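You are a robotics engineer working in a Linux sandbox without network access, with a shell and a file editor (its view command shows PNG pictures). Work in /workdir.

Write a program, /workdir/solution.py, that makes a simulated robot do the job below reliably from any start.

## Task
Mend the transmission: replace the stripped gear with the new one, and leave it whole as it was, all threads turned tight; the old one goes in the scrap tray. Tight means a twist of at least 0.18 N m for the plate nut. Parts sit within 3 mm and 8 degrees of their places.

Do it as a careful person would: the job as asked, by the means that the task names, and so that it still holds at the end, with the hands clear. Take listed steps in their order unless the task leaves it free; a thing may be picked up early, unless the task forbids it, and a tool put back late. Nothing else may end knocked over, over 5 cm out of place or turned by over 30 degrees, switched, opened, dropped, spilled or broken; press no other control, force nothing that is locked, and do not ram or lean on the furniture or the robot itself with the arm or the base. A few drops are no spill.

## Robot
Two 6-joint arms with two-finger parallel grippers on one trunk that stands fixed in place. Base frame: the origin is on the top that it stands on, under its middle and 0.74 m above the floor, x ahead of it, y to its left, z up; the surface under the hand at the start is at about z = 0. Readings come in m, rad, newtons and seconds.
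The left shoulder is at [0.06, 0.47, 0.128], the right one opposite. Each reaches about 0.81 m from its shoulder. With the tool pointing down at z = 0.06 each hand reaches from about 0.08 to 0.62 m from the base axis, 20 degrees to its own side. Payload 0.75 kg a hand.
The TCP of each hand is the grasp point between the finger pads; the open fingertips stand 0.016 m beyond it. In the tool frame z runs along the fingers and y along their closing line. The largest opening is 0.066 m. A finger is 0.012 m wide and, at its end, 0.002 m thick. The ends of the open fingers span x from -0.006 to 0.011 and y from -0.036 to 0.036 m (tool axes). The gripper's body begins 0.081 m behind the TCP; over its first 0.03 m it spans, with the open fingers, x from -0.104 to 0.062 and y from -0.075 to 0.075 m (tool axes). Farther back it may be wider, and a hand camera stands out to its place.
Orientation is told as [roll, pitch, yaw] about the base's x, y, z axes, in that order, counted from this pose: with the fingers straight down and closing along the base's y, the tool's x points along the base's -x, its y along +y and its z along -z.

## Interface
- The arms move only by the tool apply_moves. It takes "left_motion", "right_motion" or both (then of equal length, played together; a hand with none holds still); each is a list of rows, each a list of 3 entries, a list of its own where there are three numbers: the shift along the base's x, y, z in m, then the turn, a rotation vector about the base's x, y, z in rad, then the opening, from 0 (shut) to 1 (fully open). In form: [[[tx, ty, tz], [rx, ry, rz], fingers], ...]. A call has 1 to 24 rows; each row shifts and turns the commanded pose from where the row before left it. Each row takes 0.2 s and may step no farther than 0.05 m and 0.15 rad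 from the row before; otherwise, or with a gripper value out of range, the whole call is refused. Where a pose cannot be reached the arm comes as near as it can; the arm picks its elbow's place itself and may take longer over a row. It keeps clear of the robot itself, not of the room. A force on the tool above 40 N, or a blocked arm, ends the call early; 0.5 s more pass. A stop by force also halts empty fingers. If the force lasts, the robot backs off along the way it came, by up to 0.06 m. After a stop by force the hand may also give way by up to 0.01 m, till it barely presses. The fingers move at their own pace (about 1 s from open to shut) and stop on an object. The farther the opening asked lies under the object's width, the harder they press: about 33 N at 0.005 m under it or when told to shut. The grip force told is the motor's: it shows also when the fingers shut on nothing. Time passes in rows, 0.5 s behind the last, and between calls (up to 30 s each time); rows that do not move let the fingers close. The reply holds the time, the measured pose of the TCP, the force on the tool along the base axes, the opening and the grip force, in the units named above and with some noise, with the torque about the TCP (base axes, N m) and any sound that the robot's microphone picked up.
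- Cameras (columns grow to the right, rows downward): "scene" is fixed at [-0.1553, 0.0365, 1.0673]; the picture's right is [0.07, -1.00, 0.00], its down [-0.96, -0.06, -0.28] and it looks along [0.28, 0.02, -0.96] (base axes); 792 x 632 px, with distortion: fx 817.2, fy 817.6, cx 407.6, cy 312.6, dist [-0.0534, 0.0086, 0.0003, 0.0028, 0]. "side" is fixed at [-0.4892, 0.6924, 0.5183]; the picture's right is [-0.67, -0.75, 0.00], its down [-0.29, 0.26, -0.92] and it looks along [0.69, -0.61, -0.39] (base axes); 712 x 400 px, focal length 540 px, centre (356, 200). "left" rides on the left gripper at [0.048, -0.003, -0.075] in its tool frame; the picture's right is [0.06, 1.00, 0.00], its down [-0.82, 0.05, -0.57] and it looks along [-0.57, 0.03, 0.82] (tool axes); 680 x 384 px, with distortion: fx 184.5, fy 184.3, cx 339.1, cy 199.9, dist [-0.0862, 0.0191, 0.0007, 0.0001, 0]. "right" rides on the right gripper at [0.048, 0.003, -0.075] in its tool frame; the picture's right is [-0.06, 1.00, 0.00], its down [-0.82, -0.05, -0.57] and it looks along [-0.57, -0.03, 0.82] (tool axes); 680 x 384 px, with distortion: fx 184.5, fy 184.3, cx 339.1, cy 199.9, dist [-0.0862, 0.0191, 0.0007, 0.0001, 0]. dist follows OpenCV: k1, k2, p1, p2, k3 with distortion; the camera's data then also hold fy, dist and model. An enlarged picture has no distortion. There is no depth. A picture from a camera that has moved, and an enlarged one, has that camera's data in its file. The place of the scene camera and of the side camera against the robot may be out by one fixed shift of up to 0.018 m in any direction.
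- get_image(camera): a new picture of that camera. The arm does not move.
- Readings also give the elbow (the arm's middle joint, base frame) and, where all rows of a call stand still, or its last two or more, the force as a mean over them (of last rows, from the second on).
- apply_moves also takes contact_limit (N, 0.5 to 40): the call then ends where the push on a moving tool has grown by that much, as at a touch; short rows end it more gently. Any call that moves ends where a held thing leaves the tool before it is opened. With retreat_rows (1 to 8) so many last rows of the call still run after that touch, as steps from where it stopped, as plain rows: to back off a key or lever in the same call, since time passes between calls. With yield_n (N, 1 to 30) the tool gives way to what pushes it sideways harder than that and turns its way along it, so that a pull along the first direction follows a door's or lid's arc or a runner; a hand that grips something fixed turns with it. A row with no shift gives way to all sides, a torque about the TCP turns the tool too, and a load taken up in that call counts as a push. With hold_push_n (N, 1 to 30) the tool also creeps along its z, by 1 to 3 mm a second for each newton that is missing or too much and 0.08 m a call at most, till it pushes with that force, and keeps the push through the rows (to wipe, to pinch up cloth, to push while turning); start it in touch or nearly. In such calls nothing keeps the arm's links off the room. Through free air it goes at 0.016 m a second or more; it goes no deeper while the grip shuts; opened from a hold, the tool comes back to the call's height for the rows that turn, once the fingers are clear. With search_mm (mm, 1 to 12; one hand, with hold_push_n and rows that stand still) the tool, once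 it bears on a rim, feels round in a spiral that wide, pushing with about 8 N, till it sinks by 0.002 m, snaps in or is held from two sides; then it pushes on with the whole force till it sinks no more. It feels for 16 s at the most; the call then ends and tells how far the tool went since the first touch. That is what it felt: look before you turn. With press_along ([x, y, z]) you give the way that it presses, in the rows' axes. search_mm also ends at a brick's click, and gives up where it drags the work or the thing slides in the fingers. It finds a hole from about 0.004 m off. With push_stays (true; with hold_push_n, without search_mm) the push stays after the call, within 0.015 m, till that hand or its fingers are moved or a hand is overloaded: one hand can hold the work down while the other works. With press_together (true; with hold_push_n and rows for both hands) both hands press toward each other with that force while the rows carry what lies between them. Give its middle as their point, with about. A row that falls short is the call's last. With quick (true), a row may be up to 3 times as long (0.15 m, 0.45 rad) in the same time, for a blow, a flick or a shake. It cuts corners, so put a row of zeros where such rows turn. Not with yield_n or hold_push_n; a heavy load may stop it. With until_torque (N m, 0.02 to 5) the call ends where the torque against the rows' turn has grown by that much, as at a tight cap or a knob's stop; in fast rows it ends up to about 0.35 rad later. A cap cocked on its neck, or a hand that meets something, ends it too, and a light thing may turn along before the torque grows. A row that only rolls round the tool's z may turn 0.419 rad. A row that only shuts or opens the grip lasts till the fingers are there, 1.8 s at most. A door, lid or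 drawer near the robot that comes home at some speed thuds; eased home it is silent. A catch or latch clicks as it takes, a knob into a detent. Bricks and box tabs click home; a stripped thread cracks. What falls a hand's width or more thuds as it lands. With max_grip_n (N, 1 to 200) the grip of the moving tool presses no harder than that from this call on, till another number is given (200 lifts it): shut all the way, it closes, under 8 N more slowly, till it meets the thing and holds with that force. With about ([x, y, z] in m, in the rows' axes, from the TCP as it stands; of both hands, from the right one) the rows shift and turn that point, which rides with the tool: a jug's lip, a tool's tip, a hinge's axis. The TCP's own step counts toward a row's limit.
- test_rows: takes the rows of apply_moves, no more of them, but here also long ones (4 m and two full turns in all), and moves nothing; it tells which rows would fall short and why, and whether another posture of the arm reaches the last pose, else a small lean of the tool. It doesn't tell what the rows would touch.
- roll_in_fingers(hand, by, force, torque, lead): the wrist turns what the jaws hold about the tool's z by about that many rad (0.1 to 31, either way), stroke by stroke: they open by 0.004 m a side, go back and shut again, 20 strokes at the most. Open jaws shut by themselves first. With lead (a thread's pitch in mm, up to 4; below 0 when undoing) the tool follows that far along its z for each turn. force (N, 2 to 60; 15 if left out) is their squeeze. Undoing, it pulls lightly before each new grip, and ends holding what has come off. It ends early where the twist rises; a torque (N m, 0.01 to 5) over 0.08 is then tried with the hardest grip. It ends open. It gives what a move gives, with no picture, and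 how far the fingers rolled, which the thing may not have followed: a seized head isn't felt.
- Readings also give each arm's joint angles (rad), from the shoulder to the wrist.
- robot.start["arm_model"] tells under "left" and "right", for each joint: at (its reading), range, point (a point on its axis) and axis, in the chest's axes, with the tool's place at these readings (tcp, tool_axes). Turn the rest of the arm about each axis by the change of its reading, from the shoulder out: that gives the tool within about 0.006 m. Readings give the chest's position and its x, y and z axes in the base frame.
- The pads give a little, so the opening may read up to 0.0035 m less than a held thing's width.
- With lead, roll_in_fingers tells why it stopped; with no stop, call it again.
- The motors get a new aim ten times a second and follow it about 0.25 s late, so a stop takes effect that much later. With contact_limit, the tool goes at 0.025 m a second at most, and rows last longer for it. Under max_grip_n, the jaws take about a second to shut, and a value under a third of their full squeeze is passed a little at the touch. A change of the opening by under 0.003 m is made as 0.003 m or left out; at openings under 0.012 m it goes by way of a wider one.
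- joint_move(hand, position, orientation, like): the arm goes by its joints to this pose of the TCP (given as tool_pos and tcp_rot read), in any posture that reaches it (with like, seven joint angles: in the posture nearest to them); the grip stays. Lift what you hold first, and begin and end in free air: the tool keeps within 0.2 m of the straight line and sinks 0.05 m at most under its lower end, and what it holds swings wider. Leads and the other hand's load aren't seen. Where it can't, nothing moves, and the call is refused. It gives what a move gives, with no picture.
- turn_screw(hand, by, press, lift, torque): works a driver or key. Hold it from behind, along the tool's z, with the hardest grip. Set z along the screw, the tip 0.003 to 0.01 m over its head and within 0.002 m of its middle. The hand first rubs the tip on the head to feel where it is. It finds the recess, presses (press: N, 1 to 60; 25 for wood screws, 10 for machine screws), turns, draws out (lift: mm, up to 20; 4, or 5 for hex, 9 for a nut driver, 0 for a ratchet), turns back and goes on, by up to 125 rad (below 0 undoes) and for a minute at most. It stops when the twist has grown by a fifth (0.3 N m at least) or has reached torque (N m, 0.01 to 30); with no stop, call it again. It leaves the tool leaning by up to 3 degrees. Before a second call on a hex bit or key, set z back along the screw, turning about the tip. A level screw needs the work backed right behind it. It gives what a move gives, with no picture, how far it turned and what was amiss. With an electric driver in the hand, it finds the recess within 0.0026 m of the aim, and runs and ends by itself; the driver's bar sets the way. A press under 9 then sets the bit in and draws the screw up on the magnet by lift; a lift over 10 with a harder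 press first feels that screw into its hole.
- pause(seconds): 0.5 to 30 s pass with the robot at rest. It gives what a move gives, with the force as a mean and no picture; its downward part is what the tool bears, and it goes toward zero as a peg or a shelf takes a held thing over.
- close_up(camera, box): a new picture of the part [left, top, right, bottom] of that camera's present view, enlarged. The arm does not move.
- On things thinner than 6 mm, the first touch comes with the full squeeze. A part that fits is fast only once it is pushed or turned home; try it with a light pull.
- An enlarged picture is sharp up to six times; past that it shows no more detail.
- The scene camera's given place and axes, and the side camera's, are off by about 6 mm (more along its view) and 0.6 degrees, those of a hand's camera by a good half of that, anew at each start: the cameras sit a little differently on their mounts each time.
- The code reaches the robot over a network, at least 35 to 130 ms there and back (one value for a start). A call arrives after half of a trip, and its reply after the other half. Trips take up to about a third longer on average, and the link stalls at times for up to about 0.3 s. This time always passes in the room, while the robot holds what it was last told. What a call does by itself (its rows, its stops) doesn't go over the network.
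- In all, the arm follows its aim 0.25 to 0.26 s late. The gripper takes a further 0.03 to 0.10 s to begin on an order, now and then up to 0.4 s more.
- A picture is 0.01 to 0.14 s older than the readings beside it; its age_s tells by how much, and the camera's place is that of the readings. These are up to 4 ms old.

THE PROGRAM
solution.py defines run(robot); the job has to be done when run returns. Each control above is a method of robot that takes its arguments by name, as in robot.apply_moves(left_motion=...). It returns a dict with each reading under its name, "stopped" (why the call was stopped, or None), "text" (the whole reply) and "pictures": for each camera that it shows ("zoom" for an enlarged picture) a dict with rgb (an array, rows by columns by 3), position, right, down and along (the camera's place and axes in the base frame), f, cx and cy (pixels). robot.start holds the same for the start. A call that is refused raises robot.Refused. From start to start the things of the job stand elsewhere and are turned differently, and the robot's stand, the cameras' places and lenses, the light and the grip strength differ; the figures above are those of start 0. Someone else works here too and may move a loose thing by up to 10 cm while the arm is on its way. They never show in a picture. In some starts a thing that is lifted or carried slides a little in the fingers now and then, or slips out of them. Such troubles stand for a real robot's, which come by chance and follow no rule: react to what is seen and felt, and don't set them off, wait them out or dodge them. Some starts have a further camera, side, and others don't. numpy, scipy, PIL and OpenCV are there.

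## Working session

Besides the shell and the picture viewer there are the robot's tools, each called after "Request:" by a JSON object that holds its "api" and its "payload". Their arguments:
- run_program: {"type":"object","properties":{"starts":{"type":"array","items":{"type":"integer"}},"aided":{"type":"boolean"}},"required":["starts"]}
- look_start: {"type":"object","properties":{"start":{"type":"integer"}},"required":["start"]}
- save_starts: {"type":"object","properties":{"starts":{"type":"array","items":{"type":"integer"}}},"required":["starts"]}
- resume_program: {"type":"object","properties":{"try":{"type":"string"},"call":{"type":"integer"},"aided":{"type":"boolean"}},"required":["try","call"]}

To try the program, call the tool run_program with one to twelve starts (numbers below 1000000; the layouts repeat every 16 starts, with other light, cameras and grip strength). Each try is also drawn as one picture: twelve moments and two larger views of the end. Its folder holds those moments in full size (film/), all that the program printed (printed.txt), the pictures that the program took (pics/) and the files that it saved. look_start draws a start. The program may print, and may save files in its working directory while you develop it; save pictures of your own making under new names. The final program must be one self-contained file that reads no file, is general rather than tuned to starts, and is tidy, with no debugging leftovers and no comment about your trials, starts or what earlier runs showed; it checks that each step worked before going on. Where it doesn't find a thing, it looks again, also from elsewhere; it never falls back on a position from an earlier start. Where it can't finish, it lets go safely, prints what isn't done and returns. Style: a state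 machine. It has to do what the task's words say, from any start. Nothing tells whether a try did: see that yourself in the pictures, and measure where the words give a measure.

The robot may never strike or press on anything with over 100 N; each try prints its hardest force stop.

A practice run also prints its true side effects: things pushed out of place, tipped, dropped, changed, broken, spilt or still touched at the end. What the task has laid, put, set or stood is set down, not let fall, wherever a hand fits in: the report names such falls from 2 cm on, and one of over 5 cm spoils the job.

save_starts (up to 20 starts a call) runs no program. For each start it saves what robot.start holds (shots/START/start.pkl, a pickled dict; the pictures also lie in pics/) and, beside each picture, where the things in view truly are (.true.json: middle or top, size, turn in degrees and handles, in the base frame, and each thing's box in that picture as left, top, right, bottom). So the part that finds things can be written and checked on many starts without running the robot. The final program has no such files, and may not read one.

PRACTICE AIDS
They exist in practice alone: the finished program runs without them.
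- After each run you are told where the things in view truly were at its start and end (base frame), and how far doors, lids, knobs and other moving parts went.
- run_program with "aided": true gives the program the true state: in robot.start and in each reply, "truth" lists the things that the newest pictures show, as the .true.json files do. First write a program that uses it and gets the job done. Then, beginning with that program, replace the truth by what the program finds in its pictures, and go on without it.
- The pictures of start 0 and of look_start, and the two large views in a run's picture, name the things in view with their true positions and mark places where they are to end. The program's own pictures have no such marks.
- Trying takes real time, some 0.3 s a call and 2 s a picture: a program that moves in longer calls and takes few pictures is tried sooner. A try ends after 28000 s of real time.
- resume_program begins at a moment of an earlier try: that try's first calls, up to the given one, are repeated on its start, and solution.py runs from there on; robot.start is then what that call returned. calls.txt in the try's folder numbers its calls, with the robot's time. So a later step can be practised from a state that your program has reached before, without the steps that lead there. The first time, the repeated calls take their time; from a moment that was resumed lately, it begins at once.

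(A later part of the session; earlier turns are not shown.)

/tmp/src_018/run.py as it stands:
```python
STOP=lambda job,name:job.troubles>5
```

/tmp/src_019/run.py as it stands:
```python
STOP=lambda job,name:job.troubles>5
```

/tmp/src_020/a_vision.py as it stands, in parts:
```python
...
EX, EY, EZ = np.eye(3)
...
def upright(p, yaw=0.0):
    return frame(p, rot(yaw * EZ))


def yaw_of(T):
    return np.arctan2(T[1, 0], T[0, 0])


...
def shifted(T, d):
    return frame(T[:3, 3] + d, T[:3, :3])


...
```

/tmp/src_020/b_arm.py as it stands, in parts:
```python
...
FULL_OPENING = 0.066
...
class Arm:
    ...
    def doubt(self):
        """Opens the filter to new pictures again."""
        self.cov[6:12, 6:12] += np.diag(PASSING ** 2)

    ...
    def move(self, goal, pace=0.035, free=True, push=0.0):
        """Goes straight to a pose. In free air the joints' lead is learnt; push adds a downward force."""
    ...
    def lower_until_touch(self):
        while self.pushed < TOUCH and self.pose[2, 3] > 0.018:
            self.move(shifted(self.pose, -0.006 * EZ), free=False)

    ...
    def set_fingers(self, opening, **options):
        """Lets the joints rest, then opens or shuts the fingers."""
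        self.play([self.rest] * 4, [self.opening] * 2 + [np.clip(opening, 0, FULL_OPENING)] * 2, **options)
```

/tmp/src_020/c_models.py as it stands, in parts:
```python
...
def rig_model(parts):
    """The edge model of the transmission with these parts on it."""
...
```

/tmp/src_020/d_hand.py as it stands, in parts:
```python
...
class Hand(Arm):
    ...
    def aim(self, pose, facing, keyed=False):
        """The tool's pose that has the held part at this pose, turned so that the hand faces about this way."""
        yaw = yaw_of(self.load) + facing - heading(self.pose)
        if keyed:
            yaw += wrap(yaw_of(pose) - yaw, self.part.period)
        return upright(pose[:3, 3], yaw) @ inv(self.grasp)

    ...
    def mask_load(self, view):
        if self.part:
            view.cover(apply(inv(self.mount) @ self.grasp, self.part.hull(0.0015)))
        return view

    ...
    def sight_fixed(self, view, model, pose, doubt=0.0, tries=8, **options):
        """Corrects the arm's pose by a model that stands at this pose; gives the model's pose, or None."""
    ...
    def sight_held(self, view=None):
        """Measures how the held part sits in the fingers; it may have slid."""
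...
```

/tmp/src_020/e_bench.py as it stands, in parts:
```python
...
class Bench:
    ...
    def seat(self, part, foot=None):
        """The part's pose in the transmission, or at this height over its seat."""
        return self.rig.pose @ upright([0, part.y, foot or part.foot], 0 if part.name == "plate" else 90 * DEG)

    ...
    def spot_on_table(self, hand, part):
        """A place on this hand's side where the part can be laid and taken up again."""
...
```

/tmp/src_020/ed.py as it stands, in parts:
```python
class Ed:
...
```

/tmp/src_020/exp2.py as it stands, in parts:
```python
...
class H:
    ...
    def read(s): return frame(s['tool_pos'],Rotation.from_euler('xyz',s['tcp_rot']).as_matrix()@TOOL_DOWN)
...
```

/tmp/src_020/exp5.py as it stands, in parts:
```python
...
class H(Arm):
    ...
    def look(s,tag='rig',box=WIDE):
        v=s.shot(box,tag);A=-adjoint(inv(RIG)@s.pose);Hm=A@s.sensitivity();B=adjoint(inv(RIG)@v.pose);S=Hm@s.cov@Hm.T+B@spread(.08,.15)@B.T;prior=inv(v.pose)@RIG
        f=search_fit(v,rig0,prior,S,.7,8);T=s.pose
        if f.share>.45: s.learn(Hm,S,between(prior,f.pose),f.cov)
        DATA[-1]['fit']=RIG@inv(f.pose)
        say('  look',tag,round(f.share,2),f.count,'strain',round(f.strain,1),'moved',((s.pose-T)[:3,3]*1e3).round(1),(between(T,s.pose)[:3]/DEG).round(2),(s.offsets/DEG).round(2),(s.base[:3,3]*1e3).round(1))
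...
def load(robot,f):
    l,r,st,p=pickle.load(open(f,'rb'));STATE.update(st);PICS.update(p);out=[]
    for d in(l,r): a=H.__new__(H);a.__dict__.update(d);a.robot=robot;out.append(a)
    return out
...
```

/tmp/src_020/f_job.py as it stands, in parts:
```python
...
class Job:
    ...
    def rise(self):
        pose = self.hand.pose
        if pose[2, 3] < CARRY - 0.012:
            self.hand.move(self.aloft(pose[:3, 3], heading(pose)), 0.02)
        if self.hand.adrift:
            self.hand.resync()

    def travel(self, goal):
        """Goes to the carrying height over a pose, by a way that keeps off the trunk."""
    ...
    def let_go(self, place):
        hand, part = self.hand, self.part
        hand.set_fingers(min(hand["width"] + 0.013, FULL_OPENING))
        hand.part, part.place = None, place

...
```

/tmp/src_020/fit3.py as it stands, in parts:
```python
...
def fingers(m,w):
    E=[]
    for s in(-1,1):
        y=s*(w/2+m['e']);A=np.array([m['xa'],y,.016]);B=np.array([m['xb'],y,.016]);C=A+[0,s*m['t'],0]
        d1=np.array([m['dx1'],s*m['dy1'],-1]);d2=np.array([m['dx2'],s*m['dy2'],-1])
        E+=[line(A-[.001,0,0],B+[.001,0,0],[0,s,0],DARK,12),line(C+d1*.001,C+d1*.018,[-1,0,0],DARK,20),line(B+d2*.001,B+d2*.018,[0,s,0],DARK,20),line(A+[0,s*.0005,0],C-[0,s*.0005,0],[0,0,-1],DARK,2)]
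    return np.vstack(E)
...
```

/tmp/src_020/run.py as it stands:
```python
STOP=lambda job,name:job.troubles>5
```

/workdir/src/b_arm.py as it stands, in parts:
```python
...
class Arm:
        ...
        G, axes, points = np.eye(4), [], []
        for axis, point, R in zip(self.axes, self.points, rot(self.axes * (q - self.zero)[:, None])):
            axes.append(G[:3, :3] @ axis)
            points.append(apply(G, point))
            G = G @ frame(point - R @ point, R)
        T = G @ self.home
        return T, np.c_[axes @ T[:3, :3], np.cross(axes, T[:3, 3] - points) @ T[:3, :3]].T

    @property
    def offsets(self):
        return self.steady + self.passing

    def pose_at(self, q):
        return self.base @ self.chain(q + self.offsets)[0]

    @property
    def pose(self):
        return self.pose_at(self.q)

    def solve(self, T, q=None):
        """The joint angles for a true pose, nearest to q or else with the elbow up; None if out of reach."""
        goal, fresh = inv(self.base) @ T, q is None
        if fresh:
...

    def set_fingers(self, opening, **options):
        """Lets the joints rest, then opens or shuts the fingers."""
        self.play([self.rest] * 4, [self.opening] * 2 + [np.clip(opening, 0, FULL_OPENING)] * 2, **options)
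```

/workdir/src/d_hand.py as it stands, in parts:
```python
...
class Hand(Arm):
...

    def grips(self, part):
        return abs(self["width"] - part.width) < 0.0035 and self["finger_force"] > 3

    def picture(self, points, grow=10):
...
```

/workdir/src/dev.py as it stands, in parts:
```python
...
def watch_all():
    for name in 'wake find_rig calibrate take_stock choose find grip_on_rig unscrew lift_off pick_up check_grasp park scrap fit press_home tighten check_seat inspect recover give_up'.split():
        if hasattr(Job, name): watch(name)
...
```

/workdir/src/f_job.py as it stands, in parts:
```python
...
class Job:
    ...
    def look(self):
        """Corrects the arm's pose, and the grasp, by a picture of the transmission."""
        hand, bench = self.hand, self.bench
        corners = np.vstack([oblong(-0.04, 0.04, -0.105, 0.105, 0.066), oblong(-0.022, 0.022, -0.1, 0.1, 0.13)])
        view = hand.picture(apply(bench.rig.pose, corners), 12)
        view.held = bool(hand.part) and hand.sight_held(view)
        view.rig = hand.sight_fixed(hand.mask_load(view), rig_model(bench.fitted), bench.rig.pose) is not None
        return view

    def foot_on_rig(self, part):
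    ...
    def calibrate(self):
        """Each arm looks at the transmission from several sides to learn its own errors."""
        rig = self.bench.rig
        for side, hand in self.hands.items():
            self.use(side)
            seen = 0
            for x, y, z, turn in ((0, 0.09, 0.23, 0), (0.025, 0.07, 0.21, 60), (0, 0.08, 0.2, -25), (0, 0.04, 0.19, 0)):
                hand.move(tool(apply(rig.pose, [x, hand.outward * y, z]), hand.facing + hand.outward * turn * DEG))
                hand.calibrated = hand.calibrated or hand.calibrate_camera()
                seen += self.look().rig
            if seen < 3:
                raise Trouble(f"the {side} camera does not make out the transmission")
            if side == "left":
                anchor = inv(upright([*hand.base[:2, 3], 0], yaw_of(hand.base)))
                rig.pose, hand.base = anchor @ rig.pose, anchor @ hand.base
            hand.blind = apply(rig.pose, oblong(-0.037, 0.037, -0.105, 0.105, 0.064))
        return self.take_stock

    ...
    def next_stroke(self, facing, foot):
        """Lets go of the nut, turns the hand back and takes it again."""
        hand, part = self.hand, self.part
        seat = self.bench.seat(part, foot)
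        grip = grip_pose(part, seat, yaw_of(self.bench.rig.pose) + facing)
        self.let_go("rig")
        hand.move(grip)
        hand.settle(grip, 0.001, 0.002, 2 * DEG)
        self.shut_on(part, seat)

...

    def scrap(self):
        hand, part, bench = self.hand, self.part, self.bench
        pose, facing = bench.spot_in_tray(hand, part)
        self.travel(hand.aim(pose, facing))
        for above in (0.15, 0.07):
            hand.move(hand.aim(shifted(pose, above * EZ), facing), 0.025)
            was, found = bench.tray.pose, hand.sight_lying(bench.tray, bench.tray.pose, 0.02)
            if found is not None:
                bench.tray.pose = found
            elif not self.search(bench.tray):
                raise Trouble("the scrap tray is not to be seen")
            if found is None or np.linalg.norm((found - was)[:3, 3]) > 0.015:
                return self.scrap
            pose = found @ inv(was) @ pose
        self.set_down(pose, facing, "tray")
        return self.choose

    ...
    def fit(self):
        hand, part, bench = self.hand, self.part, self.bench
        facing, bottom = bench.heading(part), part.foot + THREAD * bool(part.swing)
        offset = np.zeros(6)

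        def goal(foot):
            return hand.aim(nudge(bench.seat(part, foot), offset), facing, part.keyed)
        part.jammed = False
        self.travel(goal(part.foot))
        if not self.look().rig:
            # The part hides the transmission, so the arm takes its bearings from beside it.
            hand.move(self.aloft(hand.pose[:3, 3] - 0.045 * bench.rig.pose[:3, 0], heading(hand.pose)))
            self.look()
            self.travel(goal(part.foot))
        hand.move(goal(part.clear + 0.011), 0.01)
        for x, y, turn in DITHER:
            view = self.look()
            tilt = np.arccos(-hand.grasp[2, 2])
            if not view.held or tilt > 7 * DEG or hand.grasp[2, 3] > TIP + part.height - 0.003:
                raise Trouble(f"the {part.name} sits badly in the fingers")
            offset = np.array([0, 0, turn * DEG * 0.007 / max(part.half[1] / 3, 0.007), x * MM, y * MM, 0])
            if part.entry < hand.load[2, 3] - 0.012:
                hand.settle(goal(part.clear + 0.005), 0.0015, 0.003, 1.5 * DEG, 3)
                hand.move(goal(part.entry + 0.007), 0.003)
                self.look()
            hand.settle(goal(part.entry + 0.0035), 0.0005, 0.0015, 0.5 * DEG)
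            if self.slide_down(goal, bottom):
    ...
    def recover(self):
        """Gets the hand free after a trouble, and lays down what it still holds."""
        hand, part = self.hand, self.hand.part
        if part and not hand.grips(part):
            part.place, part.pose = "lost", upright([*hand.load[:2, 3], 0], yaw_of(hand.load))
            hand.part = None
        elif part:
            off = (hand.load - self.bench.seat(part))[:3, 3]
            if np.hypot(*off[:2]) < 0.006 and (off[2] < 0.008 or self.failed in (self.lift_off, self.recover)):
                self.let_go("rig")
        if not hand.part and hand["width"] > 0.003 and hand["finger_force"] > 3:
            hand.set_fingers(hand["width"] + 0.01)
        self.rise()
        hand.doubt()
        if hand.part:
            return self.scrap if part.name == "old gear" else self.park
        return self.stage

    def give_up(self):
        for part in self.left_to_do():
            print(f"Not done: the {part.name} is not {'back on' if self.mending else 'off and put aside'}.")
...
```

```bash
cd /workdir; cat src/ed.py; cat > /tmp/e1.py <<'EOF'
exec(open('/workdir/src/ed.py').read())
rep=Ed('f_job')
rep('''        """Corrects the arm's pose, and the grasp, by a picture of the transmission."""''',
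    '''        """Corrects the arm's pose and the grasp by a picture; tells whether it shows the rig, and the load."""''')
rep('''        view.held = bool(hand.part) and hand.sight_held(view)
        view.rig = hand.sight_fixed(hand.mask_load(view), rig_model(bench.fitted), bench.rig.pose) is not None
        return view
''','''        sees_load = bool(hand.part) and hand.sight_held(view)
        sees_rig = hand.sight_fixed(hand.mask_load(view), rig_model(bench.fitted), bench.rig.pose) is not None
        return sees_rig, sees_load
''')
rep("seen += self.look().rig","seen += self.look()[0]")
rep("if not self.look().rig:","if not self.look()[0]:")
rep('''            view = self.look()
            tilt''','''            sees_load = self.look()[1]
            tilt''')
rep("if not view.held or tilt","if not sees_load or tilt")
rep('''        hand, part = self.hand, self.hand.part
        if part and not hand.grips(part):
            part.place, part.pose = "lost", upright([*hand.load[:2, 3], 0], yaw_of(hand.load))
            hand.part = None
        elif part:
            off = (hand.load - self.bench.seat(part))[:3, 3]
            if np.hypot(*off[:2]) < 0.006 and (off[2] < 0.008 or self.failed in (self.lift_off, self.recover)):
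                self.let_go("rig")
        if not hand.part and hand["width"] > 0.003 and hand["finger_force"] > 3:
            hand.set_fingers(hand["width"] + 0.01)
        self.rise()
        hand.doubt()
        if hand.part:
            return self.scrap if part.name == "old gear" else self.park
        return self.stage
''','''        hand, part = self.hand, self.hand.part
        if part:
            if not hand.grips(part):
                hand.set_fingers(0)
            off = (hand.load - self.bench.seat(part))[:3, 3]
            on_shaft = np.hypot(*off[:2]) < 0.006 and hand.load[2, 3] < part.clear + 0.002
            if not hand.holds or (on_shaft and not hand.grips(part)):
                self.let_go("lost")
            elif on_shaft and (off[2] < 0.008 or self.failed in (self.lift_off, self.recover)):
                self.let_go("rig")
        elif hand.holds:
            hand.set_fingers(hand["width"] + 0.01)
        self.rise()
        hand.doubt()
        if not hand.part:
            return self.stage
        return self.shed if not hand.grips(part) else self.scrap if part.name == "old gear" else self.park
''')
rep('''        hand, part = self.hand, self.part
        hand.set_fingers(min(hand["width"] + 0.013, FULL_OPENING))
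        hand.part, part.place = None, place
''','''        hand, part = self.hand, self.part
        if place == "lost":
            part.pose = upright([*hand.load[:2, 3], 0], yaw_of(hand.load))
        hand.set_fingers(hand["width"] + 0.013)
        hand.part, part.place = None, place
''')
rep('''    def scrap(self):
''','''    def shed(self):
        """Lays down a part that hangs askew in the fingers."""
        hand, part = self.hand, self.part
        part.spot = part.spot or self.bench.spot_on_table(hand, part)
        self.travel(hand.aim(*part.spot))
        hand.move(shifted(hand.aim(*part.spot), 0.05 * EZ), 0.02)
        hand.lower_until_touch()
        self.let_go("lost")
        return self.choose

    def scrap(self):
''')
rep=Ed('d_hand')
rep('''    def grips(self, part):
        return abs(self["width"] - part.width) < 0.0035 and self["finger_force"] > 3
''','''    @property
    def holds(self):
        return self["width"] > 0.003 and self["finger_force"] > 3

    def grips(self, part):
        return self.holds and abs(self["width"] - part.width) < 0.0035
''')
rep=Ed('b_arm')
rep("def set_fingers(self, opening, **options):","def set_fingers(self, opening):")
rep("[np.clip(opening, 0, FULL_OPENING)] * 2, **options)","[np.clip(opening, 0, FULL_OPENING)] * 2)")
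rep=Ed('dev')
rep("park scrap fit","park shed scrap fit")
EOF
python3 /tmp/e1.py; ./mk.sh src/run.py; awk 'length>120{print FILENAME": "FNR": "length}' src/[a-f]_*.py
```

```text
class Ed:
    def __init__(s, p): s.p='/workdir/src/'+p+'.py'; s.s=open(s.p).read()
    def __call__(s, a, b):
        assert s.s.count(a)==1, (s.s.count(a), a)
        s.s=s.s.replace(a,b); open(s.p,'w').write(s.s)
1762 solution.py
src/c_models.py: 157: 125
src/c_models.py: 177: 122
```

Request:
{"api": "run_program", "payload": {"starts": [100,101,102,103,104,105,106,107,108,109,110,111]}}

```text
start 100: the program ran to its end; ended at 1093 s after 820 calls; force stops 0; side effects: none; picture: runs/021_start100/film.png
truly, at the start (base frame, m): lower sleeve middle [0.14, 0.036, 0.077], turned -90.0 degrees; new gear middle [0.075, 0.309, 0.006], turned 80.0 degrees; brass pinion middle [0.14, 0.074, 0.094], turned -90.0 degrees; output gear middle [0.14, 0.036, 0.09], turned -90.0 degrees; bearing plate middle [0.14, 0.06, 0.112], turned -90.0 degrees; output pulley middle [0.14, 0.036, 0.126], turned -90.0 degrees; plate nut middle [0.14, 0.146, 0.127], turned -90.0 degrees; plate nut middle [0.14, -0.026, 0.127], turned -90.0 degrees; shaft keeper middle [0.14, 0.036, 0.144], turned -90.0 degrees; stripped gear middle [0.14, 0.074, 0.076], turned -90.0 degrees; scrap tray top [0.225, -0.22, 0.004], turned -90.0 degrees; leaflet middle [0.298, 0.283, 0.133], turned -88.0 degrees; scrap tray middle [0.225, -0.22, 0.013], turned -90.0 degrees; pine blank middle [0.4, -0.24, 0.01], turned 91.0 degrees; driver chuck middle [0.45, 0.281, 0.028], turned to 0.0 degrees (shut 0.0, open 360.0); cordless driver middle [0.533, 0.187, 0.028], turned 90.0 degrees
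truly, at the end (base frame, m): lower sleeve middle [0.14, 0.036, 0.077], turned -90.0 degrees; new gear middle [0.14, 0.073, 0.076], turned 90.0 degrees; brass pinion middle [0.14, 0.073, 0.094], turned -90.0 degrees; output gear middle [0.14, 0.036, 0.09], turned -90.0 degrees; bearing plate middle [0.14, 0.061, 0.112], turned -90.0 degrees; output pulley middle [0.14, 0.035, 0.126], turned -90.0 degrees; plate nut middle [0.14, 0.146, 0.127], turned 148.0 degrees; plate nut middle [0.14, -0.026, 0.127], turned 17.0 degrees; shaft keeper middle [0.14, 0.036, 0.144], turned 0.0 degrees; stripped gear middle [0.225, -0.22, 0.01], turned 148.0 degrees; scrap tray top [0.226, -0.219, 0.004], turned -90.0 degrees; leaflet middle [0.298, 0.283, 0.133], turned -88.0 degrees; scrap tray middle [0.226, -0.219, 0.013], turned -90.0 degrees; pine blank middle [0.4, -0.35, 0.01], turned 83.0 degrees; pine blank middle [0.4, -0.24, 0.01], turned 91.0 degrees; parts bin middle [0.207, -0.675, 0.045], turned 145.0 degrees
truly, parts that move: driver chuck turns from 0 (shut) to 360 (open) degrees: 0 at the start, 0 to 0 on the way, 0 at the end; wood screw turns from 0 (shut) to 3240 (open) degrees: 0 at the start, 0 to 0 on the way, 0 at the end; cordless driver trigger slides from 0 (shut) to 7 (open) mm: -0 at the start, -0 to -0 on the way, -0 at the end
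The transmission is mended and the stripped gear lies in the scrap tray.
calls 821 real 1415 s

start 101: the program ran to its end; ended at 1142 s after 823 calls; force stops 0; side effects: none; picture: runs/021_start101/film.png
truly, at the start (base frame, m): lower sleeve middle [0.14, 0.036, 0.077], turned -90.0 degrees; new gear middle [0.008, 0.297, 0.006], turned -91.0 degrees; brass pinion middle [0.14, 0.074, 0.094], turned -90.0 degrees; output gear middle [0.14, 0.036, 0.09], turned -90.0 degrees; gear spacer middle [0.14, 0.036, 0.102], turned -90.0 degrees; bearing plate middle [0.14, 0.06, 0.112], turned -90.0 degrees; output pulley middle [0.14, 0.036, 0.126], turned -90.0 degrees; plate nut middle [0.14, 0.146, 0.127], turned -90.0 degrees; plate nut middle [0.14, -0.026, 0.127], turned -90.0 degrees; shaft keeper middle [0.14, 0.036, 0.144], turned -90.0 degrees; stripped gear middle [0.14, 0.074, 0.076], turned -90.0 degrees; scrap tray top [0.225, -0.22, 0.004], turned -90.0 degrees; leaflet middle [0.299, 0.317, 0.133], turned -89.0 degrees; scrap tray middle [0.225, -0.22, 0.013], turned -90.0 degrees; pine blank middle [0.4, -0.24, 0.01], turned 91.0 degrees; cordless driver middle [0.533, 0.188, 0.028], turned 90.0 degrees
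truly, at the end (base frame, m): lower sleeve middle [0.14, 0.036, 0.077], turned -90.0 degrees; new gear middle [0.14, 0.074, 0.076], turned -90.0 degrees; brass pinion middle [0.14, 0.074, 0.094], turned -90.0 degrees; output gear middle [0.14, 0.036, 0.09], turned -90.0 degrees; gear spacer middle [0.14, 0.036, 0.102], turned -72.0 degrees; bearing plate middle [0.14, 0.06, 0.112], turned -90.0 degrees; output pulley middle [0.14, 0.036, 0.126], turned -91.0 degrees; plate nut middle [0.14, 0.146, 0.127], turned 154.0 degrees; plate nut middle [0.14, -0.026, 0.127], turned 21.0 degrees; shaft keeper middle [0.14, 0.036, 0.144], turned -73.0 degrees; stripped gear middle [0.222, -0.219, 0.01], turned 57.0 degrees; scrap tray top [0.22, -0.22, 0.004], turned -90.0 degrees; leaflet middle [0.299, 0.317, 0.133], turned -89.0 degrees; scrap tray middle [0.22, -0.22, 0.013], turned -90.0 degrees; pine blank middle [0.4, -0.35, 0.01], turned 83.0 degrees; pine blank middle [0.4, -0.24, 0.01], turned 91.0 degrees
truly, parts that move: wood screw turns from 0 (shut) to 3240 (open) degrees: 0 at the start, 0 to 0 on the way, 0 at the end; driver chuck turns from 0 (shut) to 360 (open) degrees: 0 at the start, 0 to 0 on the way, 0 at the end; cordless driver trigger slides from 0 (shut) to 7 (open) mm: -0 at the start, -0 to -0 on the way, -0 at the end
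The transmission is mended and the stripped gear lies in the scrap tray.
calls 824 real 1368 s

start 102: the program ran to its end; ended at 1135 s after 790 calls; force stops 0; side effects: none; picture: runs/021_start102/film.png
truly, at the start (base frame, m): new gear middle [0.053, 0.194, 0.006], turned 144.0 degrees; brass pinion middle [0.14, 0.074, 0.094], turned -90.0 degrees; output gear middle [0.14, 0.036, 0.09], turned -90.0 degrees; bearing plate middle [0.14, 0.06, 0.112], turned -90.0 degrees; output pulley middle [0.14, 0.036, 0.126], turned -90.0 degrees; plate nut middle [0.14, 0.146, 0.127], turned -90.0 degrees; plate nut middle [0.14, -0.026, 0.127], turned -90.0 degrees; shaft keeper middle [0.14, 0.036, 0.144], turned -90.0 degrees; stripped gear middle [0.14, 0.074, 0.076], turned -90.0 degrees; scrap tray top [0.225, -0.22, 0.004], turned -90.0 degrees; leaflet middle [0.304, 0.298, 0.133], turned -90.0 degrees; scrap tray middle [0.225, -0.22, 0.013], turned -90.0 degrees; pine blank middle [0.4, -0.24, 0.01], turned 91.0 degrees; cordless driver middle [0.533, 0.188, 0.028], turned 90.0 degrees; wood screw middle [0.57, -0.09, 0.076], turned to 0.0 degrees (shut 0.0, open 3240.0); pine blank middle [0.4, -0.35, 0.01], turned 83.0 degrees
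truly, at the end (base frame, m): new gear middle [0.14, 0.074, 0.076], turned -150.0 degrees; brass pinion middle [0.14, 0.073, 0.094], turned -90.0 degrees; output gear middle [0.14, 0.036, 0.09], turned -90.0 degrees; bearing plate middle [0.14, 0.06, 0.112], turned -90.0 degrees; output pulley middle [0.14, 0.036, 0.126], turned -89.0 degrees; plate nut middle [0.14, 0.146, 0.127], turned 157.0 degrees; plate nut middle [0.14, -0.026, 0.127], turned 47.0 degrees; shaft keeper middle [0.14, 0.036, 0.144], turned -90.0 degrees; stripped gear middle [0.225, -0.218, 0.01], turned 110.0 degrees; scrap tray top [0.225, -0.22, 0.004], turned -90.0 degrees; leaflet middle [0.304, 0.298, 0.133], turned -90.0 degrees; scrap tray middle [0.225, -0.22, 0.013], turned -90.0 degrees; pine blank middle [0.4, -0.24, 0.01], turned 91.0 degrees; pine blank middle [0.4, -0.35, 0.01], turned 83.0 degrees; wood block middle [0.177, -0.666, 0.023], turned -125.0 degrees; cordless driver trigger middle [0.496, 0.187, 0.028], slid to -0.0 (shut 0.0, open 0.007)
truly, parts that move: wood screw turns from 0 (shut) to 3240 (open) degrees: 0 at the start, 0 to 0 on the way, 0 at the end; cordless driver trigger slides from 0 (shut) to 7 (open) mm: -0 at the start, -0 to -0 on the way, -0 at the end
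The transmission is mended and the stripped gear lies in the scrap tray.
calls 791 real 1357 s

start 103: the program ran to its end; ended at 1089 s after 821 calls; force stops 0; side effects: none; picture: runs/021_start103/film.png
truly, at the start (base frame, m): lower sleeve middle [0.14, 0.036, 0.077], turned -90.0 degrees; new gear middle [0.113, 0.305, 0.006], turned -131.0 degrees; brass pinion middle [0.14, 0.074, 0.094], turned -90.0 degrees; output gear middle [0.14, 0.036, 0.09], turned -90.0 degrees; bearing plate middle [0.14, 0.06, 0.112], turned -90.0 degrees; output pulley middle [0.14, 0.036, 0.126], turned -90.0 degrees; plate nut middle [0.14, 0.146, 0.127], turned -90.0 degrees; plate nut middle [0.14, -0.026, 0.127], turned -90.0 degrees; shaft keeper middle [0.14, 0.036, 0.144], turned -90.0 degrees; stripped gear middle [0.14, 0.074, 0.076], turned -90.0 degrees; scrap tray top [0.225, -0.22, 0.004], turned -90.0 degrees; scrap tray middle [0.225, -0.22, 0.013], turned -90.0 degrees; leaflet middle [0.306, 0.349, 0.133], turned -90.0 degrees; pine blank middle [0.4, -0.24, 0.01], turned 91.0 degrees; cordless driver trigger middle [0.496, 0.187, 0.028], slid to -0.0 (shut 0.0, open 0.007); cordless driver middle [0.533, 0.187, 0.028], turned 90.0 degrees
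truly, at the end (base frame, m): lower sleeve middle [0.14, 0.036, 0.077], turned -90.0 degrees; new gear middle [0.14, 0.074, 0.076], turned -150.0 degrees; brass pinion middle [0.14, 0.074, 0.094], turned -90.0 degrees; output gear middle [0.14, 0.036, 0.09], turned -90.0 degrees; bearing plate middle [0.14, 0.061, 0.112], turned -90.0 degrees; output pulley middle [0.14, 0.036, 0.126], turned -90.0 degrees; plate nut middle [0.14, 0.146, 0.127], turned 168.0 degrees; plate nut middle [0.14, -0.026, 0.127], turned 26.0 degrees; shaft keeper middle [0.14, 0.036, 0.144], turned -2.0 degrees; stripped gear middle [0.225, -0.218, 0.01], turned 109.0 degrees; scrap tray top [0.226, -0.219, 0.004], turned -90.0 degrees; leaflet middle [0.306, 0.349, 0.133], turned -90.0 degrees; scrap tray middle [0.226, -0.219, 0.013], turned -90.0 degrees; pine blank middle [0.4, -0.35, 0.01], turned 83.0 degrees; pine blank middle [0.4, -0.24, 0.01], turned 91.0 degrees; parts bin middle [0.207, -0.675, 0.045], turned 145.0 degrees
truly, parts that move: cordless driver trigger slides from 0 (shut) to 7 (open) mm: -0 at the start, -0 to -0 on the way, -0 at the end; wood screw turns from 0 (shut) to 3240 (open) degrees: 0 at the start, 0 to 0 on the way, 0 at the end; wood screw turns from 0 (shut) to 3240 (open) degrees: 0 at the start, 0 to 0 on the way, 0 at the end; driver chuck turns from 0 (shut) to 360 (open) degrees: 0 at the start, 0 to 0 on the way, 0 at the end; wood screw turns from 0 (shut) to 3240 (open) degrees: 0 at the start, 0 to 0 on the way, 0 at the end
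The transmission is mended and the stripped gear lies in the scrap tray.
calls 822 real 1422 s

start 104: the program ran to its end; ended at 1160 s after 865 calls; force stops 0; side effects: none; picture: runs/021_start104/film.png
truly, at the start (base frame, m): lower sleeve middle [0.14, 0.036, 0.077], turned -90.0 degrees; new gear middle [0.067, 0.325, 0.006], turned 55.0 degrees; brass pinion middle [0.14, 0.074, 0.094], turned -90.0 degrees; output gear middle [0.14, 0.036, 0.09], turned -90.0 degrees; bearing plate middle [0.14, 0.06, 0.112], turned -90.0 degrees; output pulley middle [0.14, 0.036, 0.126], turned -90.0 degrees; plate nut middle [0.14, 0.146, 0.127], turned -90.0 degrees; plate nut middle [0.14, -0.026, 0.127], turned -90.0 degrees; shaft keeper middle [0.14, 0.036, 0.144], turned -90.0 degrees; stripped gear middle [0.14, 0.074, 0.076], turned -90.0 degrees; scrap tray top [0.225, -0.22, 0.004], turned -90.0 degrees; leaflet middle [0.291, 0.326, 0.133], turned -89.0 degrees; scrap tray middle [0.225, -0.22, 0.013], turned -90.0 degrees; pine blank middle [0.4, -0.24, 0.01], turned 91.0 degrees; cordless driver middle [0.533, 0.187, 0.028], turned 90.0 degrees; pine blank middle [0.4, -0.35, 0.01], turned 83.0 degrees
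truly, at the end (base frame, m): lower sleeve middle [0.14, 0.036, 0.077], turned -90.0 degrees; new gear middle [0.14, 0.074, 0.076], turned 30.0 degrees; brass pinion middle [0.14, 0.074, 0.094], turned -90.0 degrees; output gear middle [0.14, 0.036, 0.09], turned -90.0 degrees; bearing plate middle [0.14, 0.06, 0.112], turned -90.0 degrees; output pulley middle [0.14, 0.035, 0.126], turned -90.0 degrees; plate nut middle [0.14, 0.146, 0.127], turned 163.0 degrees; plate nut middle [0.14, -0.026, 0.127], turned 24.0 degrees; shaft keeper middle [0.14, 0.036, 0.144], turned -90.0 degrees; stripped gear middle [0.226, -0.218, 0.01], turned 137.0 degrees; scrap tray top [0.225, -0.22, 0.004], turned -90.0 degrees; leaflet middle [0.291, 0.326, 0.133], turned -89.0 degrees; scrap tray middle [0.225, -0.22, 0.013], turned -90.0 degrees; pine blank middle [0.4, -0.35, 0.01], turned 83.0 degrees; pine blank middle [0.4, -0.24, 0.01], turned 91.0 degrees
truly, parts that move: driver chuck turns from 0 (shut) to 360 (open) degrees: 0 at the start, 0 to 0 on the way, 0 at the end; cordless driver trigger slides from 0 (shut) to 7 (open) mm: -0 at the start, -0 to -0 on the way, -0 at the end
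lift_off: the right arm was stopped: stopped in row 3 (right hand): the held thing left the tool; the commanded pose is now the measured one
park: the right arm was stopped: stopped in row 3 (right hand): the held thing left the tool; the commanded pose is now the measured one
lift_off: the right arm was stopped: stopped in row 3 (right hand): the held thing left the tool; the commanded pose is now the measured one
pick_up: the left nut is not where it lay
The transmission is mended and the stripped gear lies in the scrap tray.
calls 866 real 1499 s

start 105: the program ran to its end; ended at 1158 s after 817 calls; force stops 0; side effects: none; picture: runs/021_start105/film.png
truly, at the start (base frame, m): lower sleeve middle [0.14, 0.036, 0.077], turned -90.0 degrees; new gear middle [0.009, 0.259, 0.006], turned 140.0 degrees; brass pinion middle [0.14, 0.074, 0.094], turned -90.0 degrees; output gear middle [0.14, 0.036, 0.09], turned -90.0 degrees; bearing plate middle [0.14, 0.06, 0.112], turned -90.0 degrees; output pulley middle [0.14, 0.036, 0.126], turned -90.0 degrees; plate nut middle [0.14, 0.146, 0.127], turned -90.0 degrees; plate nut middle [0.14, -0.026, 0.127], turned -90.0 degrees; shaft keeper middle [0.14, 0.036, 0.144], turned -90.0 degrees; stripped gear middle [0.14, 0.074, 0.076], turned -90.0 degrees; scrap tray top [0.225, -0.22, 0.004], turned -90.0 degrees; scrap tray middle [0.225, -0.22, 0.013], turned -90.0 degrees; leaflet middle [0.293, 0.345, 0.133], turned -89.0 degrees; pine blank middle [0.4, -0.24, 0.01], turned 91.0 degrees; cordless driver trigger middle [0.496, 0.187, 0.028], slid to -0.0 (shut 0.0, open 0.007); cordless driver middle [0.533, 0.187, 0.028], turned 90.0 degrees
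truly, at the end (base frame, m): lower sleeve middle [0.14, 0.036, 0.077], turned -90.0 degrees; new gear middle [0.14, 0.073, 0.076], turned 150.0 degrees; brass pinion middle [0.14, 0.074, 0.094], turned -90.0 degrees; output gear middle [0.14, 0.036, 0.09], turned -90.0 degrees; bearing plate middle [0.141, 0.061, 0.112], turned -90.0 degrees; output pulley middle [0.14, 0.036, 0.126], turned -90.0 degrees; plate nut middle [0.14, 0.146, 0.127], turned 165.0 degrees; plate nut middle [0.14, -0.026, 0.127], turned 13.0 degrees; shaft keeper middle [0.14, 0.036, 0.144], turned 1.0 degrees; stripped gear middle [0.225, -0.218, 0.01], turned 110.0 degrees; scrap tray top [0.225, -0.219, 0.004], turned -90.0 degrees; leaflet middle [0.293, 0.345, 0.133], turned -89.0 degrees; scrap tray middle [0.225, -0.219, 0.013], turned -90.0 degrees; pine blank middle [0.4, -0.35, 0.01], turned 83.0 degrees; pine blank middle [0.4, -0.24, 0.01], turned 91.0 degrees; driver chuck middle [0.45, 0.281, 0.028], turned to 0.0 degrees (shut 0.0, open 360.0)
truly, parts that move: cordless driver trigger slides from 0 (shut) to 7 (open) mm: -0 at the start, -0 to -0 on the way, -0 at the end; driver chuck turns from 0 (shut) to 360 (open) degrees: 0 at the start, 0 to 0 on the way, 0 at the end
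The transmission is mended and the stripped gear lies in the scrap tray.
calls 818 real 1374 s

start 106: the program ran to its end; ended at 1100 s after 806 calls; force stops 0; side effects: none; picture: runs/021_start106/film.png
truly, at the start (base frame, m): lower sleeve middle [0.14, 0.036, 0.077], turned -90.0 degrees; new gear middle [-0.006, 0.241, 0.006], turned 58.0 degrees; brass pinion middle [0.14, 0.074, 0.094], turned -90.0 degrees; output gear middle [0.14, 0.036, 0.09], turned -90.0 degrees; gear spacer middle [0.14, 0.036, 0.102], turned -90.0 degrees; bearing plate middle [0.14, 0.06, 0.112], turned -90.0 degrees; output pulley middle [0.14, 0.036, 0.126], turned -90.0 degrees; plate nut middle [0.14, 0.146, 0.127], turned -90.0 degrees; plate nut middle [0.14, -0.026, 0.127], turned -90.0 degrees; shaft keeper middle [0.14, 0.036, 0.144], turned -90.0 degrees; stripped gear middle [0.14, 0.074, 0.076], turned -90.0 degrees; scrap tray top [0.225, -0.22, 0.004], turned -90.0 degrees; leaflet middle [0.29, 0.339, 0.133], turned -86.0 degrees; driver chuck middle [0.45, 0.281, 0.028], turned to 0.0 degrees (shut 0.0, open 360.0); cordless driver trigger middle [0.496, 0.187, 0.028], slid to -0.0 (shut 0.0, open 0.007); cordless driver middle [0.533, 0.187, 0.028], turned 90.0 degrees
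truly, at the end (base frame, m): lower sleeve middle [0.14, 0.036, 0.077], turned -90.0 degrees; new gear middle [0.14, 0.073, 0.076], turned 30.0 degrees; brass pinion middle [0.14, 0.074, 0.094], turned -90.0 degrees; output gear middle [0.14, 0.036, 0.09], turned -90.0 degrees; gear spacer middle [0.14, 0.036, 0.102], turned -71.0 degrees; bearing plate middle [0.14, 0.06, 0.112], turned -90.0 degrees; output pulley middle [0.14, 0.036, 0.126], turned -89.0 degrees; plate nut middle [0.14, 0.146, 0.127], turned 160.0 degrees; plate nut middle [0.14, -0.026, 0.127], turned 40.0 degrees; shaft keeper middle [0.14, 0.036, 0.144], turned -102.0 degrees; stripped gear middle [0.225, -0.219, 0.01], turned 109.0 degrees; scrap tray top [0.226, -0.219, 0.004], turned -90.0 degrees; leaflet middle [0.29, 0.339, 0.133], turned -86.0 degrees; scrap tray middle [0.226, -0.219, 0.013], turned -90.0 degrees; pine blank middle [0.4, -0.35, 0.01], turned 83.0 degrees; pine blank middle [0.4, -0.24, 0.01], turned 91.0 degrees
truly, parts that move: driver chuck turns from 0 (shut) to 360 (open) degrees: 0 at the start, 0 to 0 on the way, 0 at the end; cordless driver trigger slides from 0 (shut) to 7 (open) mm: -0 at the start, -0 to -0 on the way, -0 at the end
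The transmission is mended and the stripped gear lies in the scrap tray.
calls 807 real 1325 s

start 107: the program ran to its end; ended at 1089 s after 821 calls; force stops 0; side effects: none; picture: runs/021_start107/film.png
truly, at the start (base frame, m): new gear middle [0.006, 0.294, 0.006], turned -174.0 degrees; brass pinion middle [0.14, 0.074, 0.094], turned -90.0 degrees; output gear middle [0.14, 0.036, 0.09], turned -90.0 degrees; bearing plate middle [0.14, 0.06, 0.112], turned -90.0 degrees; output pulley middle [0.14, 0.036, 0.126], turned -90.0 degrees; plate nut middle [0.14, 0.146, 0.127], turned -90.0 degrees; plate nut middle [0.14, -0.026, 0.127], turned -90.0 degrees; shaft keeper middle [0.14, 0.036, 0.144], turned -90.0 degrees; stripped gear middle [0.14, 0.074, 0.076], turned -90.0 degrees; scrap tray top [0.225, -0.22, 0.004], turned -90.0 degrees; leaflet middle [0.309, 0.335, 0.133], turned -90.0 degrees; scrap tray middle [0.225, -0.22, 0.013], turned -90.0 degrees; pine blank middle [0.4, -0.24, 0.01], turned 91.0 degrees; cordless driver trigger middle [0.496, 0.187, 0.028], slid to -0.0 (shut 0.0, open 0.007); driver chuck middle [0.45, 0.281, 0.028], turned to 0.0 degrees (shut 0.0, open 360.0); cordless driver middle [0.533, 0.188, 0.028], turned 90.0 degrees
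truly, at the end (base frame, m): new gear middle [0.14, 0.074, 0.076], turned -150.0 degrees; brass pinion middle [0.14, 0.074, 0.094], turned -90.0 degrees; output gear middle [0.14, 0.036, 0.09], turned -90.0 degrees; bearing plate middle [0.14, 0.06, 0.112], turned -90.0 degrees; output pulley middle [0.14, 0.036, 0.126], turned -90.0 degrees; plate nut middle [0.14, 0.146, 0.127], turned 135.0 degrees; plate nut middle [0.14, -0.026, 0.127], turned -115.0 degrees; shaft keeper middle [0.14, 0.036, 0.144], turned -64.0 degrees; stripped gear middle [0.225, -0.22, 0.01], turned 111.0 degrees; scrap tray top [0.225, -0.22, 0.004], turned -90.0 degrees; leaflet middle [0.309, 0.335, 0.133], turned -90.0 degrees; scrap tray middle [0.225, -0.22, 0.013], turned -90.0 degrees; pine blank middle [0.4, -0.35, 0.01], turned 83.0 degrees; pine blank middle [0.4, -0.24, 0.01], turned 91.0 degrees; wood block middle [0.177, -0.666, 0.023], turned -125.0 degrees; cordless driver trigger middle [0.496, 0.187, 0.028], slid to -0.0 (shut 0.0, open 0.007)
truly, parts that move: cordless driver trigger slides from 0 (shut) to 7 (open) mm: -0 at the start, -0 to -0 on the way, -0 at the end; driver chuck turns from 0 (shut) to 360 (open) degrees: 0 at the start, 0 to 0 on the way, 0 at the end
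The transmission is mended and the stripped gear lies in the scrap tray.
calls 822 real 1321 s

start 108: the program ran to its end; ended at 582 s after 525 calls; force stops 0; side effects: none; picture: runs/021_start108/film.png
truly, at the start (base frame, m): new gear middle [0.101, 0.264, 0.006], turned 128.0 degrees; brass pinion middle [0.14, 0.074, 0.094], turned -90.0 degrees; output gear middle [0.14, 0.036, 0.09], turned -90.0 degrees; bearing plate middle [0.14, 0.06, 0.112], turned -90.0 degrees; output pulley middle [0.14, 0.036, 0.126], turned -90.0 degrees; plate nut middle [0.14, 0.146, 0.127], turned -90.0 degrees; plate nut middle [0.14, -0.026, 0.127], turned -90.0 degrees; shaft keeper middle [0.14, 0.036, 0.144], turned -90.0 degrees; stripped gear middle [0.14, 0.074, 0.076], turned -90.0 degrees; scrap tray top [0.231, -0.002, 0.004], turned 93.0 degrees; leaflet middle [0.295, 0.298, 0.133], turned -91.0 degrees; scrap tray middle [0.231, -0.002, 0.013], turned 93.0 degrees; cordless driver middle [0.533, 0.187, 0.028], turned 90.0 degrees; pine blank middle [0.4, -0.24, 0.01], turned 91.0 degrees; drill battery pack middle [0.61, 0.165, 0.039], turned 90.0 degrees; pine blank middle [0.4, -0.35, 0.01], turned 83.0 degrees
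truly, at the end (base frame, m): lower sleeve middle [0.14, 0.036, 0.077], turned -90.0 degrees; new gear middle [0.101, 0.264, 0.006], turned 128.0 degrees; brass pinion middle [0.169, 0.08, 0.015], turned 163.0 degrees; output gear middle [0.14, -0.218, 0.006], turned -91.0 degrees; gear spacer middle [-0.037, -0.301, 0.005], turned -91.0 degrees; bearing plate middle [0.045, -0.215, 0.005], turned -91.0 degrees; output pulley middle [0.134, -0.287, 0.009], turned -91.0 degrees; plate nut middle [0.018, 0.292, 0.01], turned 180.0 degrees; plate nut middle [-0.034, -0.213, 0.01], turned 27.0 degrees; shaft keeper middle [-0.036, -0.261, 0.008], turned -92.0 degrees; stripped gear middle [0.14, 0.074, 0.076], turned -90.0 degrees; scrap tray top [0.233, -0.014, 0.004], turned 94.0 degrees; scrap tray middle [0.233, -0.014, 0.013], turned 94.0 degrees; leaflet middle [0.297, 0.3, 0.133], turned -90.0 degrees; pine blank middle [0.4, -0.24, 0.01], turned 91.0 degrees; pine blank middle [0.4, -0.35, 0.01], turned 83.0 degrees
truly, parts that move: cordless driver trigger slides from 0 (shut) to 7 (open) mm: -0 at the start, -0 to -0 on the way, -0 at the end
park: the left arm was stopped: stopped in row 2 (left hand): the held thing left the tool; the commanded pose is now the measured one
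find: the pinion is not to be seen
find: the pinion is not to be seen
find: the pinion is not to be seen
find: the pinion is not to be seen
find: the pinion is not to be seen
calls 526 real 831 s

start 109: the program ran to its end; ended at 577 s after 445 calls; force stops 0; side effects: none; picture: runs/021_start109/film.png
truly, at the start (base frame, m): lower sleeve middle [0.14, 0.036, 0.077], turned -90.0 degrees; new gear middle [0.066, 0.318, 0.006], turned 89.0 degrees; brass pinion middle [0.14, 0.074, 0.094], turned -90.0 degrees; output gear middle [0.14, 0.036, 0.09], turned -90.0 degrees; gear spacer middle [0.14, 0.036, 0.102], turned -90.0 degrees; bearing plate middle [0.14, 0.06, 0.112], turned -90.0 degrees; output pulley middle [0.14, 0.036, 0.126], turned -90.0 degrees; plate nut middle [0.14, 0.146, 0.127], turned -90.0 degrees; plate nut middle [0.14, -0.026, 0.127], turned -90.0 degrees; shaft keeper middle [0.14, 0.036, 0.144], turned -90.0 degrees; stripped gear middle [0.14, 0.074, 0.076], turned -90.0 degrees; scrap tray top [0.225, -0.22, 0.004], turned -90.0 degrees; leaflet middle [0.294, 0.337, 0.133], turned -87.0 degrees; pine blank middle [0.4, -0.35, 0.01], turned 83.0 degrees; driver chuck middle [0.45, 0.281, 0.028], turned to 0.0 degrees (shut 0.0, open 360.0); cordless driver middle [0.533, 0.187, 0.028], turned 90.0 degrees
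truly, at the end (base frame, m): lower sleeve middle [0.14, 0.036, 0.077], turned -90.0 degrees; new gear middle [0.066, 0.318, 0.006], turned 89.0 degrees; brass pinion middle [0.012, 0.231, 0.012], turned -90.0 degrees; output gear middle [-0.013, -0.256, 0.006], turned -89.0 degrees; gear spacer middle [0.134, -0.186, 0.005], turned 0.0 degrees; bearing plate middle [0.073, -0.215, 0.005], turned -90.0 degrees; output pulley middle [-0.015, -0.187, 0.009], turned -90.0 degrees; plate nut middle [-0.02, 0.291, 0.01], turned 178.0 degrees; plate nut middle [-0.019, -0.325, 0.01], turned 114.0 degrees; shaft keeper middle [0.173, -0.317, 0.008], turned -90.0 degrees; stripped gear middle [0.224, -0.22, 0.01], turned 102.0 degrees; scrap tray top [0.225, -0.22, 0.004], turned -90.0 degrees; leaflet middle [0.294, 0.337, 0.133], turned -87.0 degrees; scrap tray middle [0.225, -0.22, 0.013], turned -90.0 degrees; pine blank middle [0.4, -0.35, 0.01], turned 83.0 degrees; pine blank middle [0.4, -0.24, 0.01], turned 91.0 degrees
truly, parts that move: driver chuck turns from 0 (shut) to 360 (open) degrees: 0 at the start, 0 to 0 on the way, 0 at the end; cordless driver trigger slides from 0 (shut) to 7 (open) mm: -0 at the start, -0 to -0 on the way, -0 at the end
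pick_up: the left arm was stopped: out of reach
pick_up: the left arm was stopped: out of reach
pick_up: the left arm was stopped: out of reach
pick_up: the left arm was stopped: out of reach
pick_up: the left arm was stopped: out of reach
pick_up: the left arm was stopped: out of reach
calls 446 real 711 s

start 110: the program ran to its end; ended at 1121 s after 838 calls; force stops 0; side effects: none; picture: runs/021_start110/film.png
truly, at the start (base frame, m): lower sleeve middle [0.14, 0.036, 0.077], turned -90.0 degrees; new gear middle [0.088, 0.27, 0.006], turned 91.0 degrees; brass pinion middle [0.14, 0.074, 0.094], turned -90.0 degrees; output gear middle [0.14, 0.036, 0.09], turned -90.0 degrees; gear spacer middle [0.14, 0.036, 0.102], turned -90.0 degrees; bearing plate middle [0.14, 0.06, 0.112], turned -90.0 degrees; output pulley middle [0.14, 0.036, 0.126], turned -90.0 degrees; plate nut middle [0.14, 0.146, 0.127], turned -90.0 degrees; plate nut middle [0.14, -0.026, 0.127], turned -90.0 degrees; shaft keeper middle [0.14, 0.036, 0.144], turned -90.0 degrees; stripped gear middle [0.14, 0.074, 0.076], turned -90.0 degrees; scrap tray top [0.225, -0.22, 0.004], turned -90.0 degrees; leaflet middle [0.295, 0.309, 0.133], turned -93.0 degrees; scrap tray middle [0.225, -0.22, 0.013], turned -90.0 degrees; pine blank middle [0.4, -0.24, 0.01], turned 91.0 degrees; driver chuck middle [0.45, 0.281, 0.028], turned to 0.0 degrees (shut 0.0, open 360.0)
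truly, at the end (base frame, m): lower sleeve middle [0.14, 0.036, 0.077], turned -90.0 degrees; new gear middle [0.14, 0.074, 0.076], turned 90.0 degrees; brass pinion middle [0.14, 0.074, 0.094], turned -90.0 degrees; output gear middle [0.14, 0.036, 0.09], turned -30.0 degrees; gear spacer middle [0.14, 0.036, 0.102], turned -79.0 degrees; bearing plate middle [0.141, 0.061, 0.112], turned -90.0 degrees; output pulley middle [0.14, 0.036, 0.126], turned -90.0 degrees; plate nut middle [0.14, 0.146, 0.127], turned 125.0 degrees; plate nut middle [0.14, -0.026, 0.127], turned 47.0 degrees; shaft keeper middle [0.14, 0.036, 0.144], turned -78.0 degrees; stripped gear middle [0.224, -0.221, 0.01], turned 118.0 degrees; scrap tray top [0.226, -0.219, 0.004], turned -90.0 degrees; leaflet middle [0.295, 0.309, 0.133], turned -93.0 degrees; scrap tray middle [0.226, -0.219, 0.013], turned -90.0 degrees; pine blank middle [0.4, -0.24, 0.01], turned 91.0 degrees; pine blank middle [0.4, -0.35, 0.01], turned 83.0 degrees
truly, parts that move: driver chuck turns from 0 (shut) to 360 (open) degrees: 0 at the start, 0 to 0 on the way, 0 at the end; wood screw turns from 0 (shut) to 3240 (open) degrees: 0 at the start, 0 to 0 on the way, 0 at the end; cordless driver trigger slides from 0 (shut) to 7 (open) mm: -0 at the start, -0 to -0 on the way, -0 at the end
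park: the right arm was stopped: stopped in row 6 (right hand): the held thing left the tool; the commanded pose is now the measured one
park: the left arm was stopped: stopped in row 1 (left hand): the held thing left the tool; the commanded pose is now the measured one
pick_up: the output gear is not where it lay
The transmission is mended and the stripped gear lies in the scrap tray.
calls 839 real 1402 s

start 111: the program ran to its end; ended at 1121 s after 854 calls; force stops 0; side effects: none; picture: runs/021_start111/film.png
truly, at the start (base frame, m): lower sleeve middle [0.14, 0.036, 0.077], turned -90.0 degrees; new gear middle [0.027, 0.19, 0.006], turned -70.0 degrees; brass pinion middle [0.14, 0.074, 0.094], turned -90.0 degrees; output gear middle [0.14, 0.036, 0.09], turned -90.0 degrees; bearing plate middle [0.14, 0.06, 0.112], turned -90.0 degrees; output pulley middle [0.14, 0.036, 0.126], turned -90.0 degrees; plate nut middle [0.14, 0.146, 0.127], turned -90.0 degrees; plate nut middle [0.14, -0.026, 0.127], turned -90.0 degrees; shaft keeper middle [0.14, 0.036, 0.144], turned -90.0 degrees; stripped gear middle [0.14, 0.074, 0.076], turned -90.0 degrees; scrap tray top [0.225, -0.22, 0.004], turned -90.0 degrees; leaflet middle [0.301, 0.257, 0.133], turned -90.0 degrees; scrap tray middle [0.225, -0.22, 0.013], turned -90.0 degrees; pine blank middle [0.4, -0.24, 0.01], turned 91.0 degrees; cordless driver middle [0.533, 0.188, 0.028], turned 90.0 degrees; pine blank middle [0.4, -0.35, 0.01], turned 83.0 degrees
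truly, at the end (base frame, m): lower sleeve middle [0.14, 0.036, 0.077], turned -90.0 degrees; new gear middle [0.14, 0.074, 0.076], turned -30.0 degrees; brass pinion middle [0.14, 0.074, 0.094], turned -90.0 degrees; output gear middle [0.14, 0.036, 0.09], turned -90.0 degrees; bearing plate middle [0.14, 0.06, 0.112], turned -90.0 degrees; output pulley middle [0.14, 0.036, 0.126], turned -91.0 degrees; plate nut middle [0.14, 0.146, 0.127], turned 135.0 degrees; plate nut middle [0.14, -0.026, 0.127], turned 1.0 degrees; shaft keeper middle [0.14, 0.036, 0.144], turned -17.0 degrees; stripped gear middle [0.224, -0.21, 0.01], turned 114.0 degrees; scrap tray top [0.225, -0.22, 0.004], turned -90.0 degrees; leaflet middle [0.301, 0.257, 0.133], turned -90.0 degrees; scrap tray middle [0.225, -0.22, 0.013], turned -90.0 degrees; pine blank middle [0.4, -0.35, 0.01], turned 83.0 degrees; pine blank middle [0.4, -0.24, 0.01], turned 91.0 degrees; wood block middle [0.177, -0.666, 0.023], turned -125.0 degrees
park: the right arm was stopped: stopped in row 5 (right hand): the held thing left the tool; the commanded pose is now the measured one
The transmission is mended and the stripped gear lies in the scrap tray.
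calls 855 real 1350 s
```

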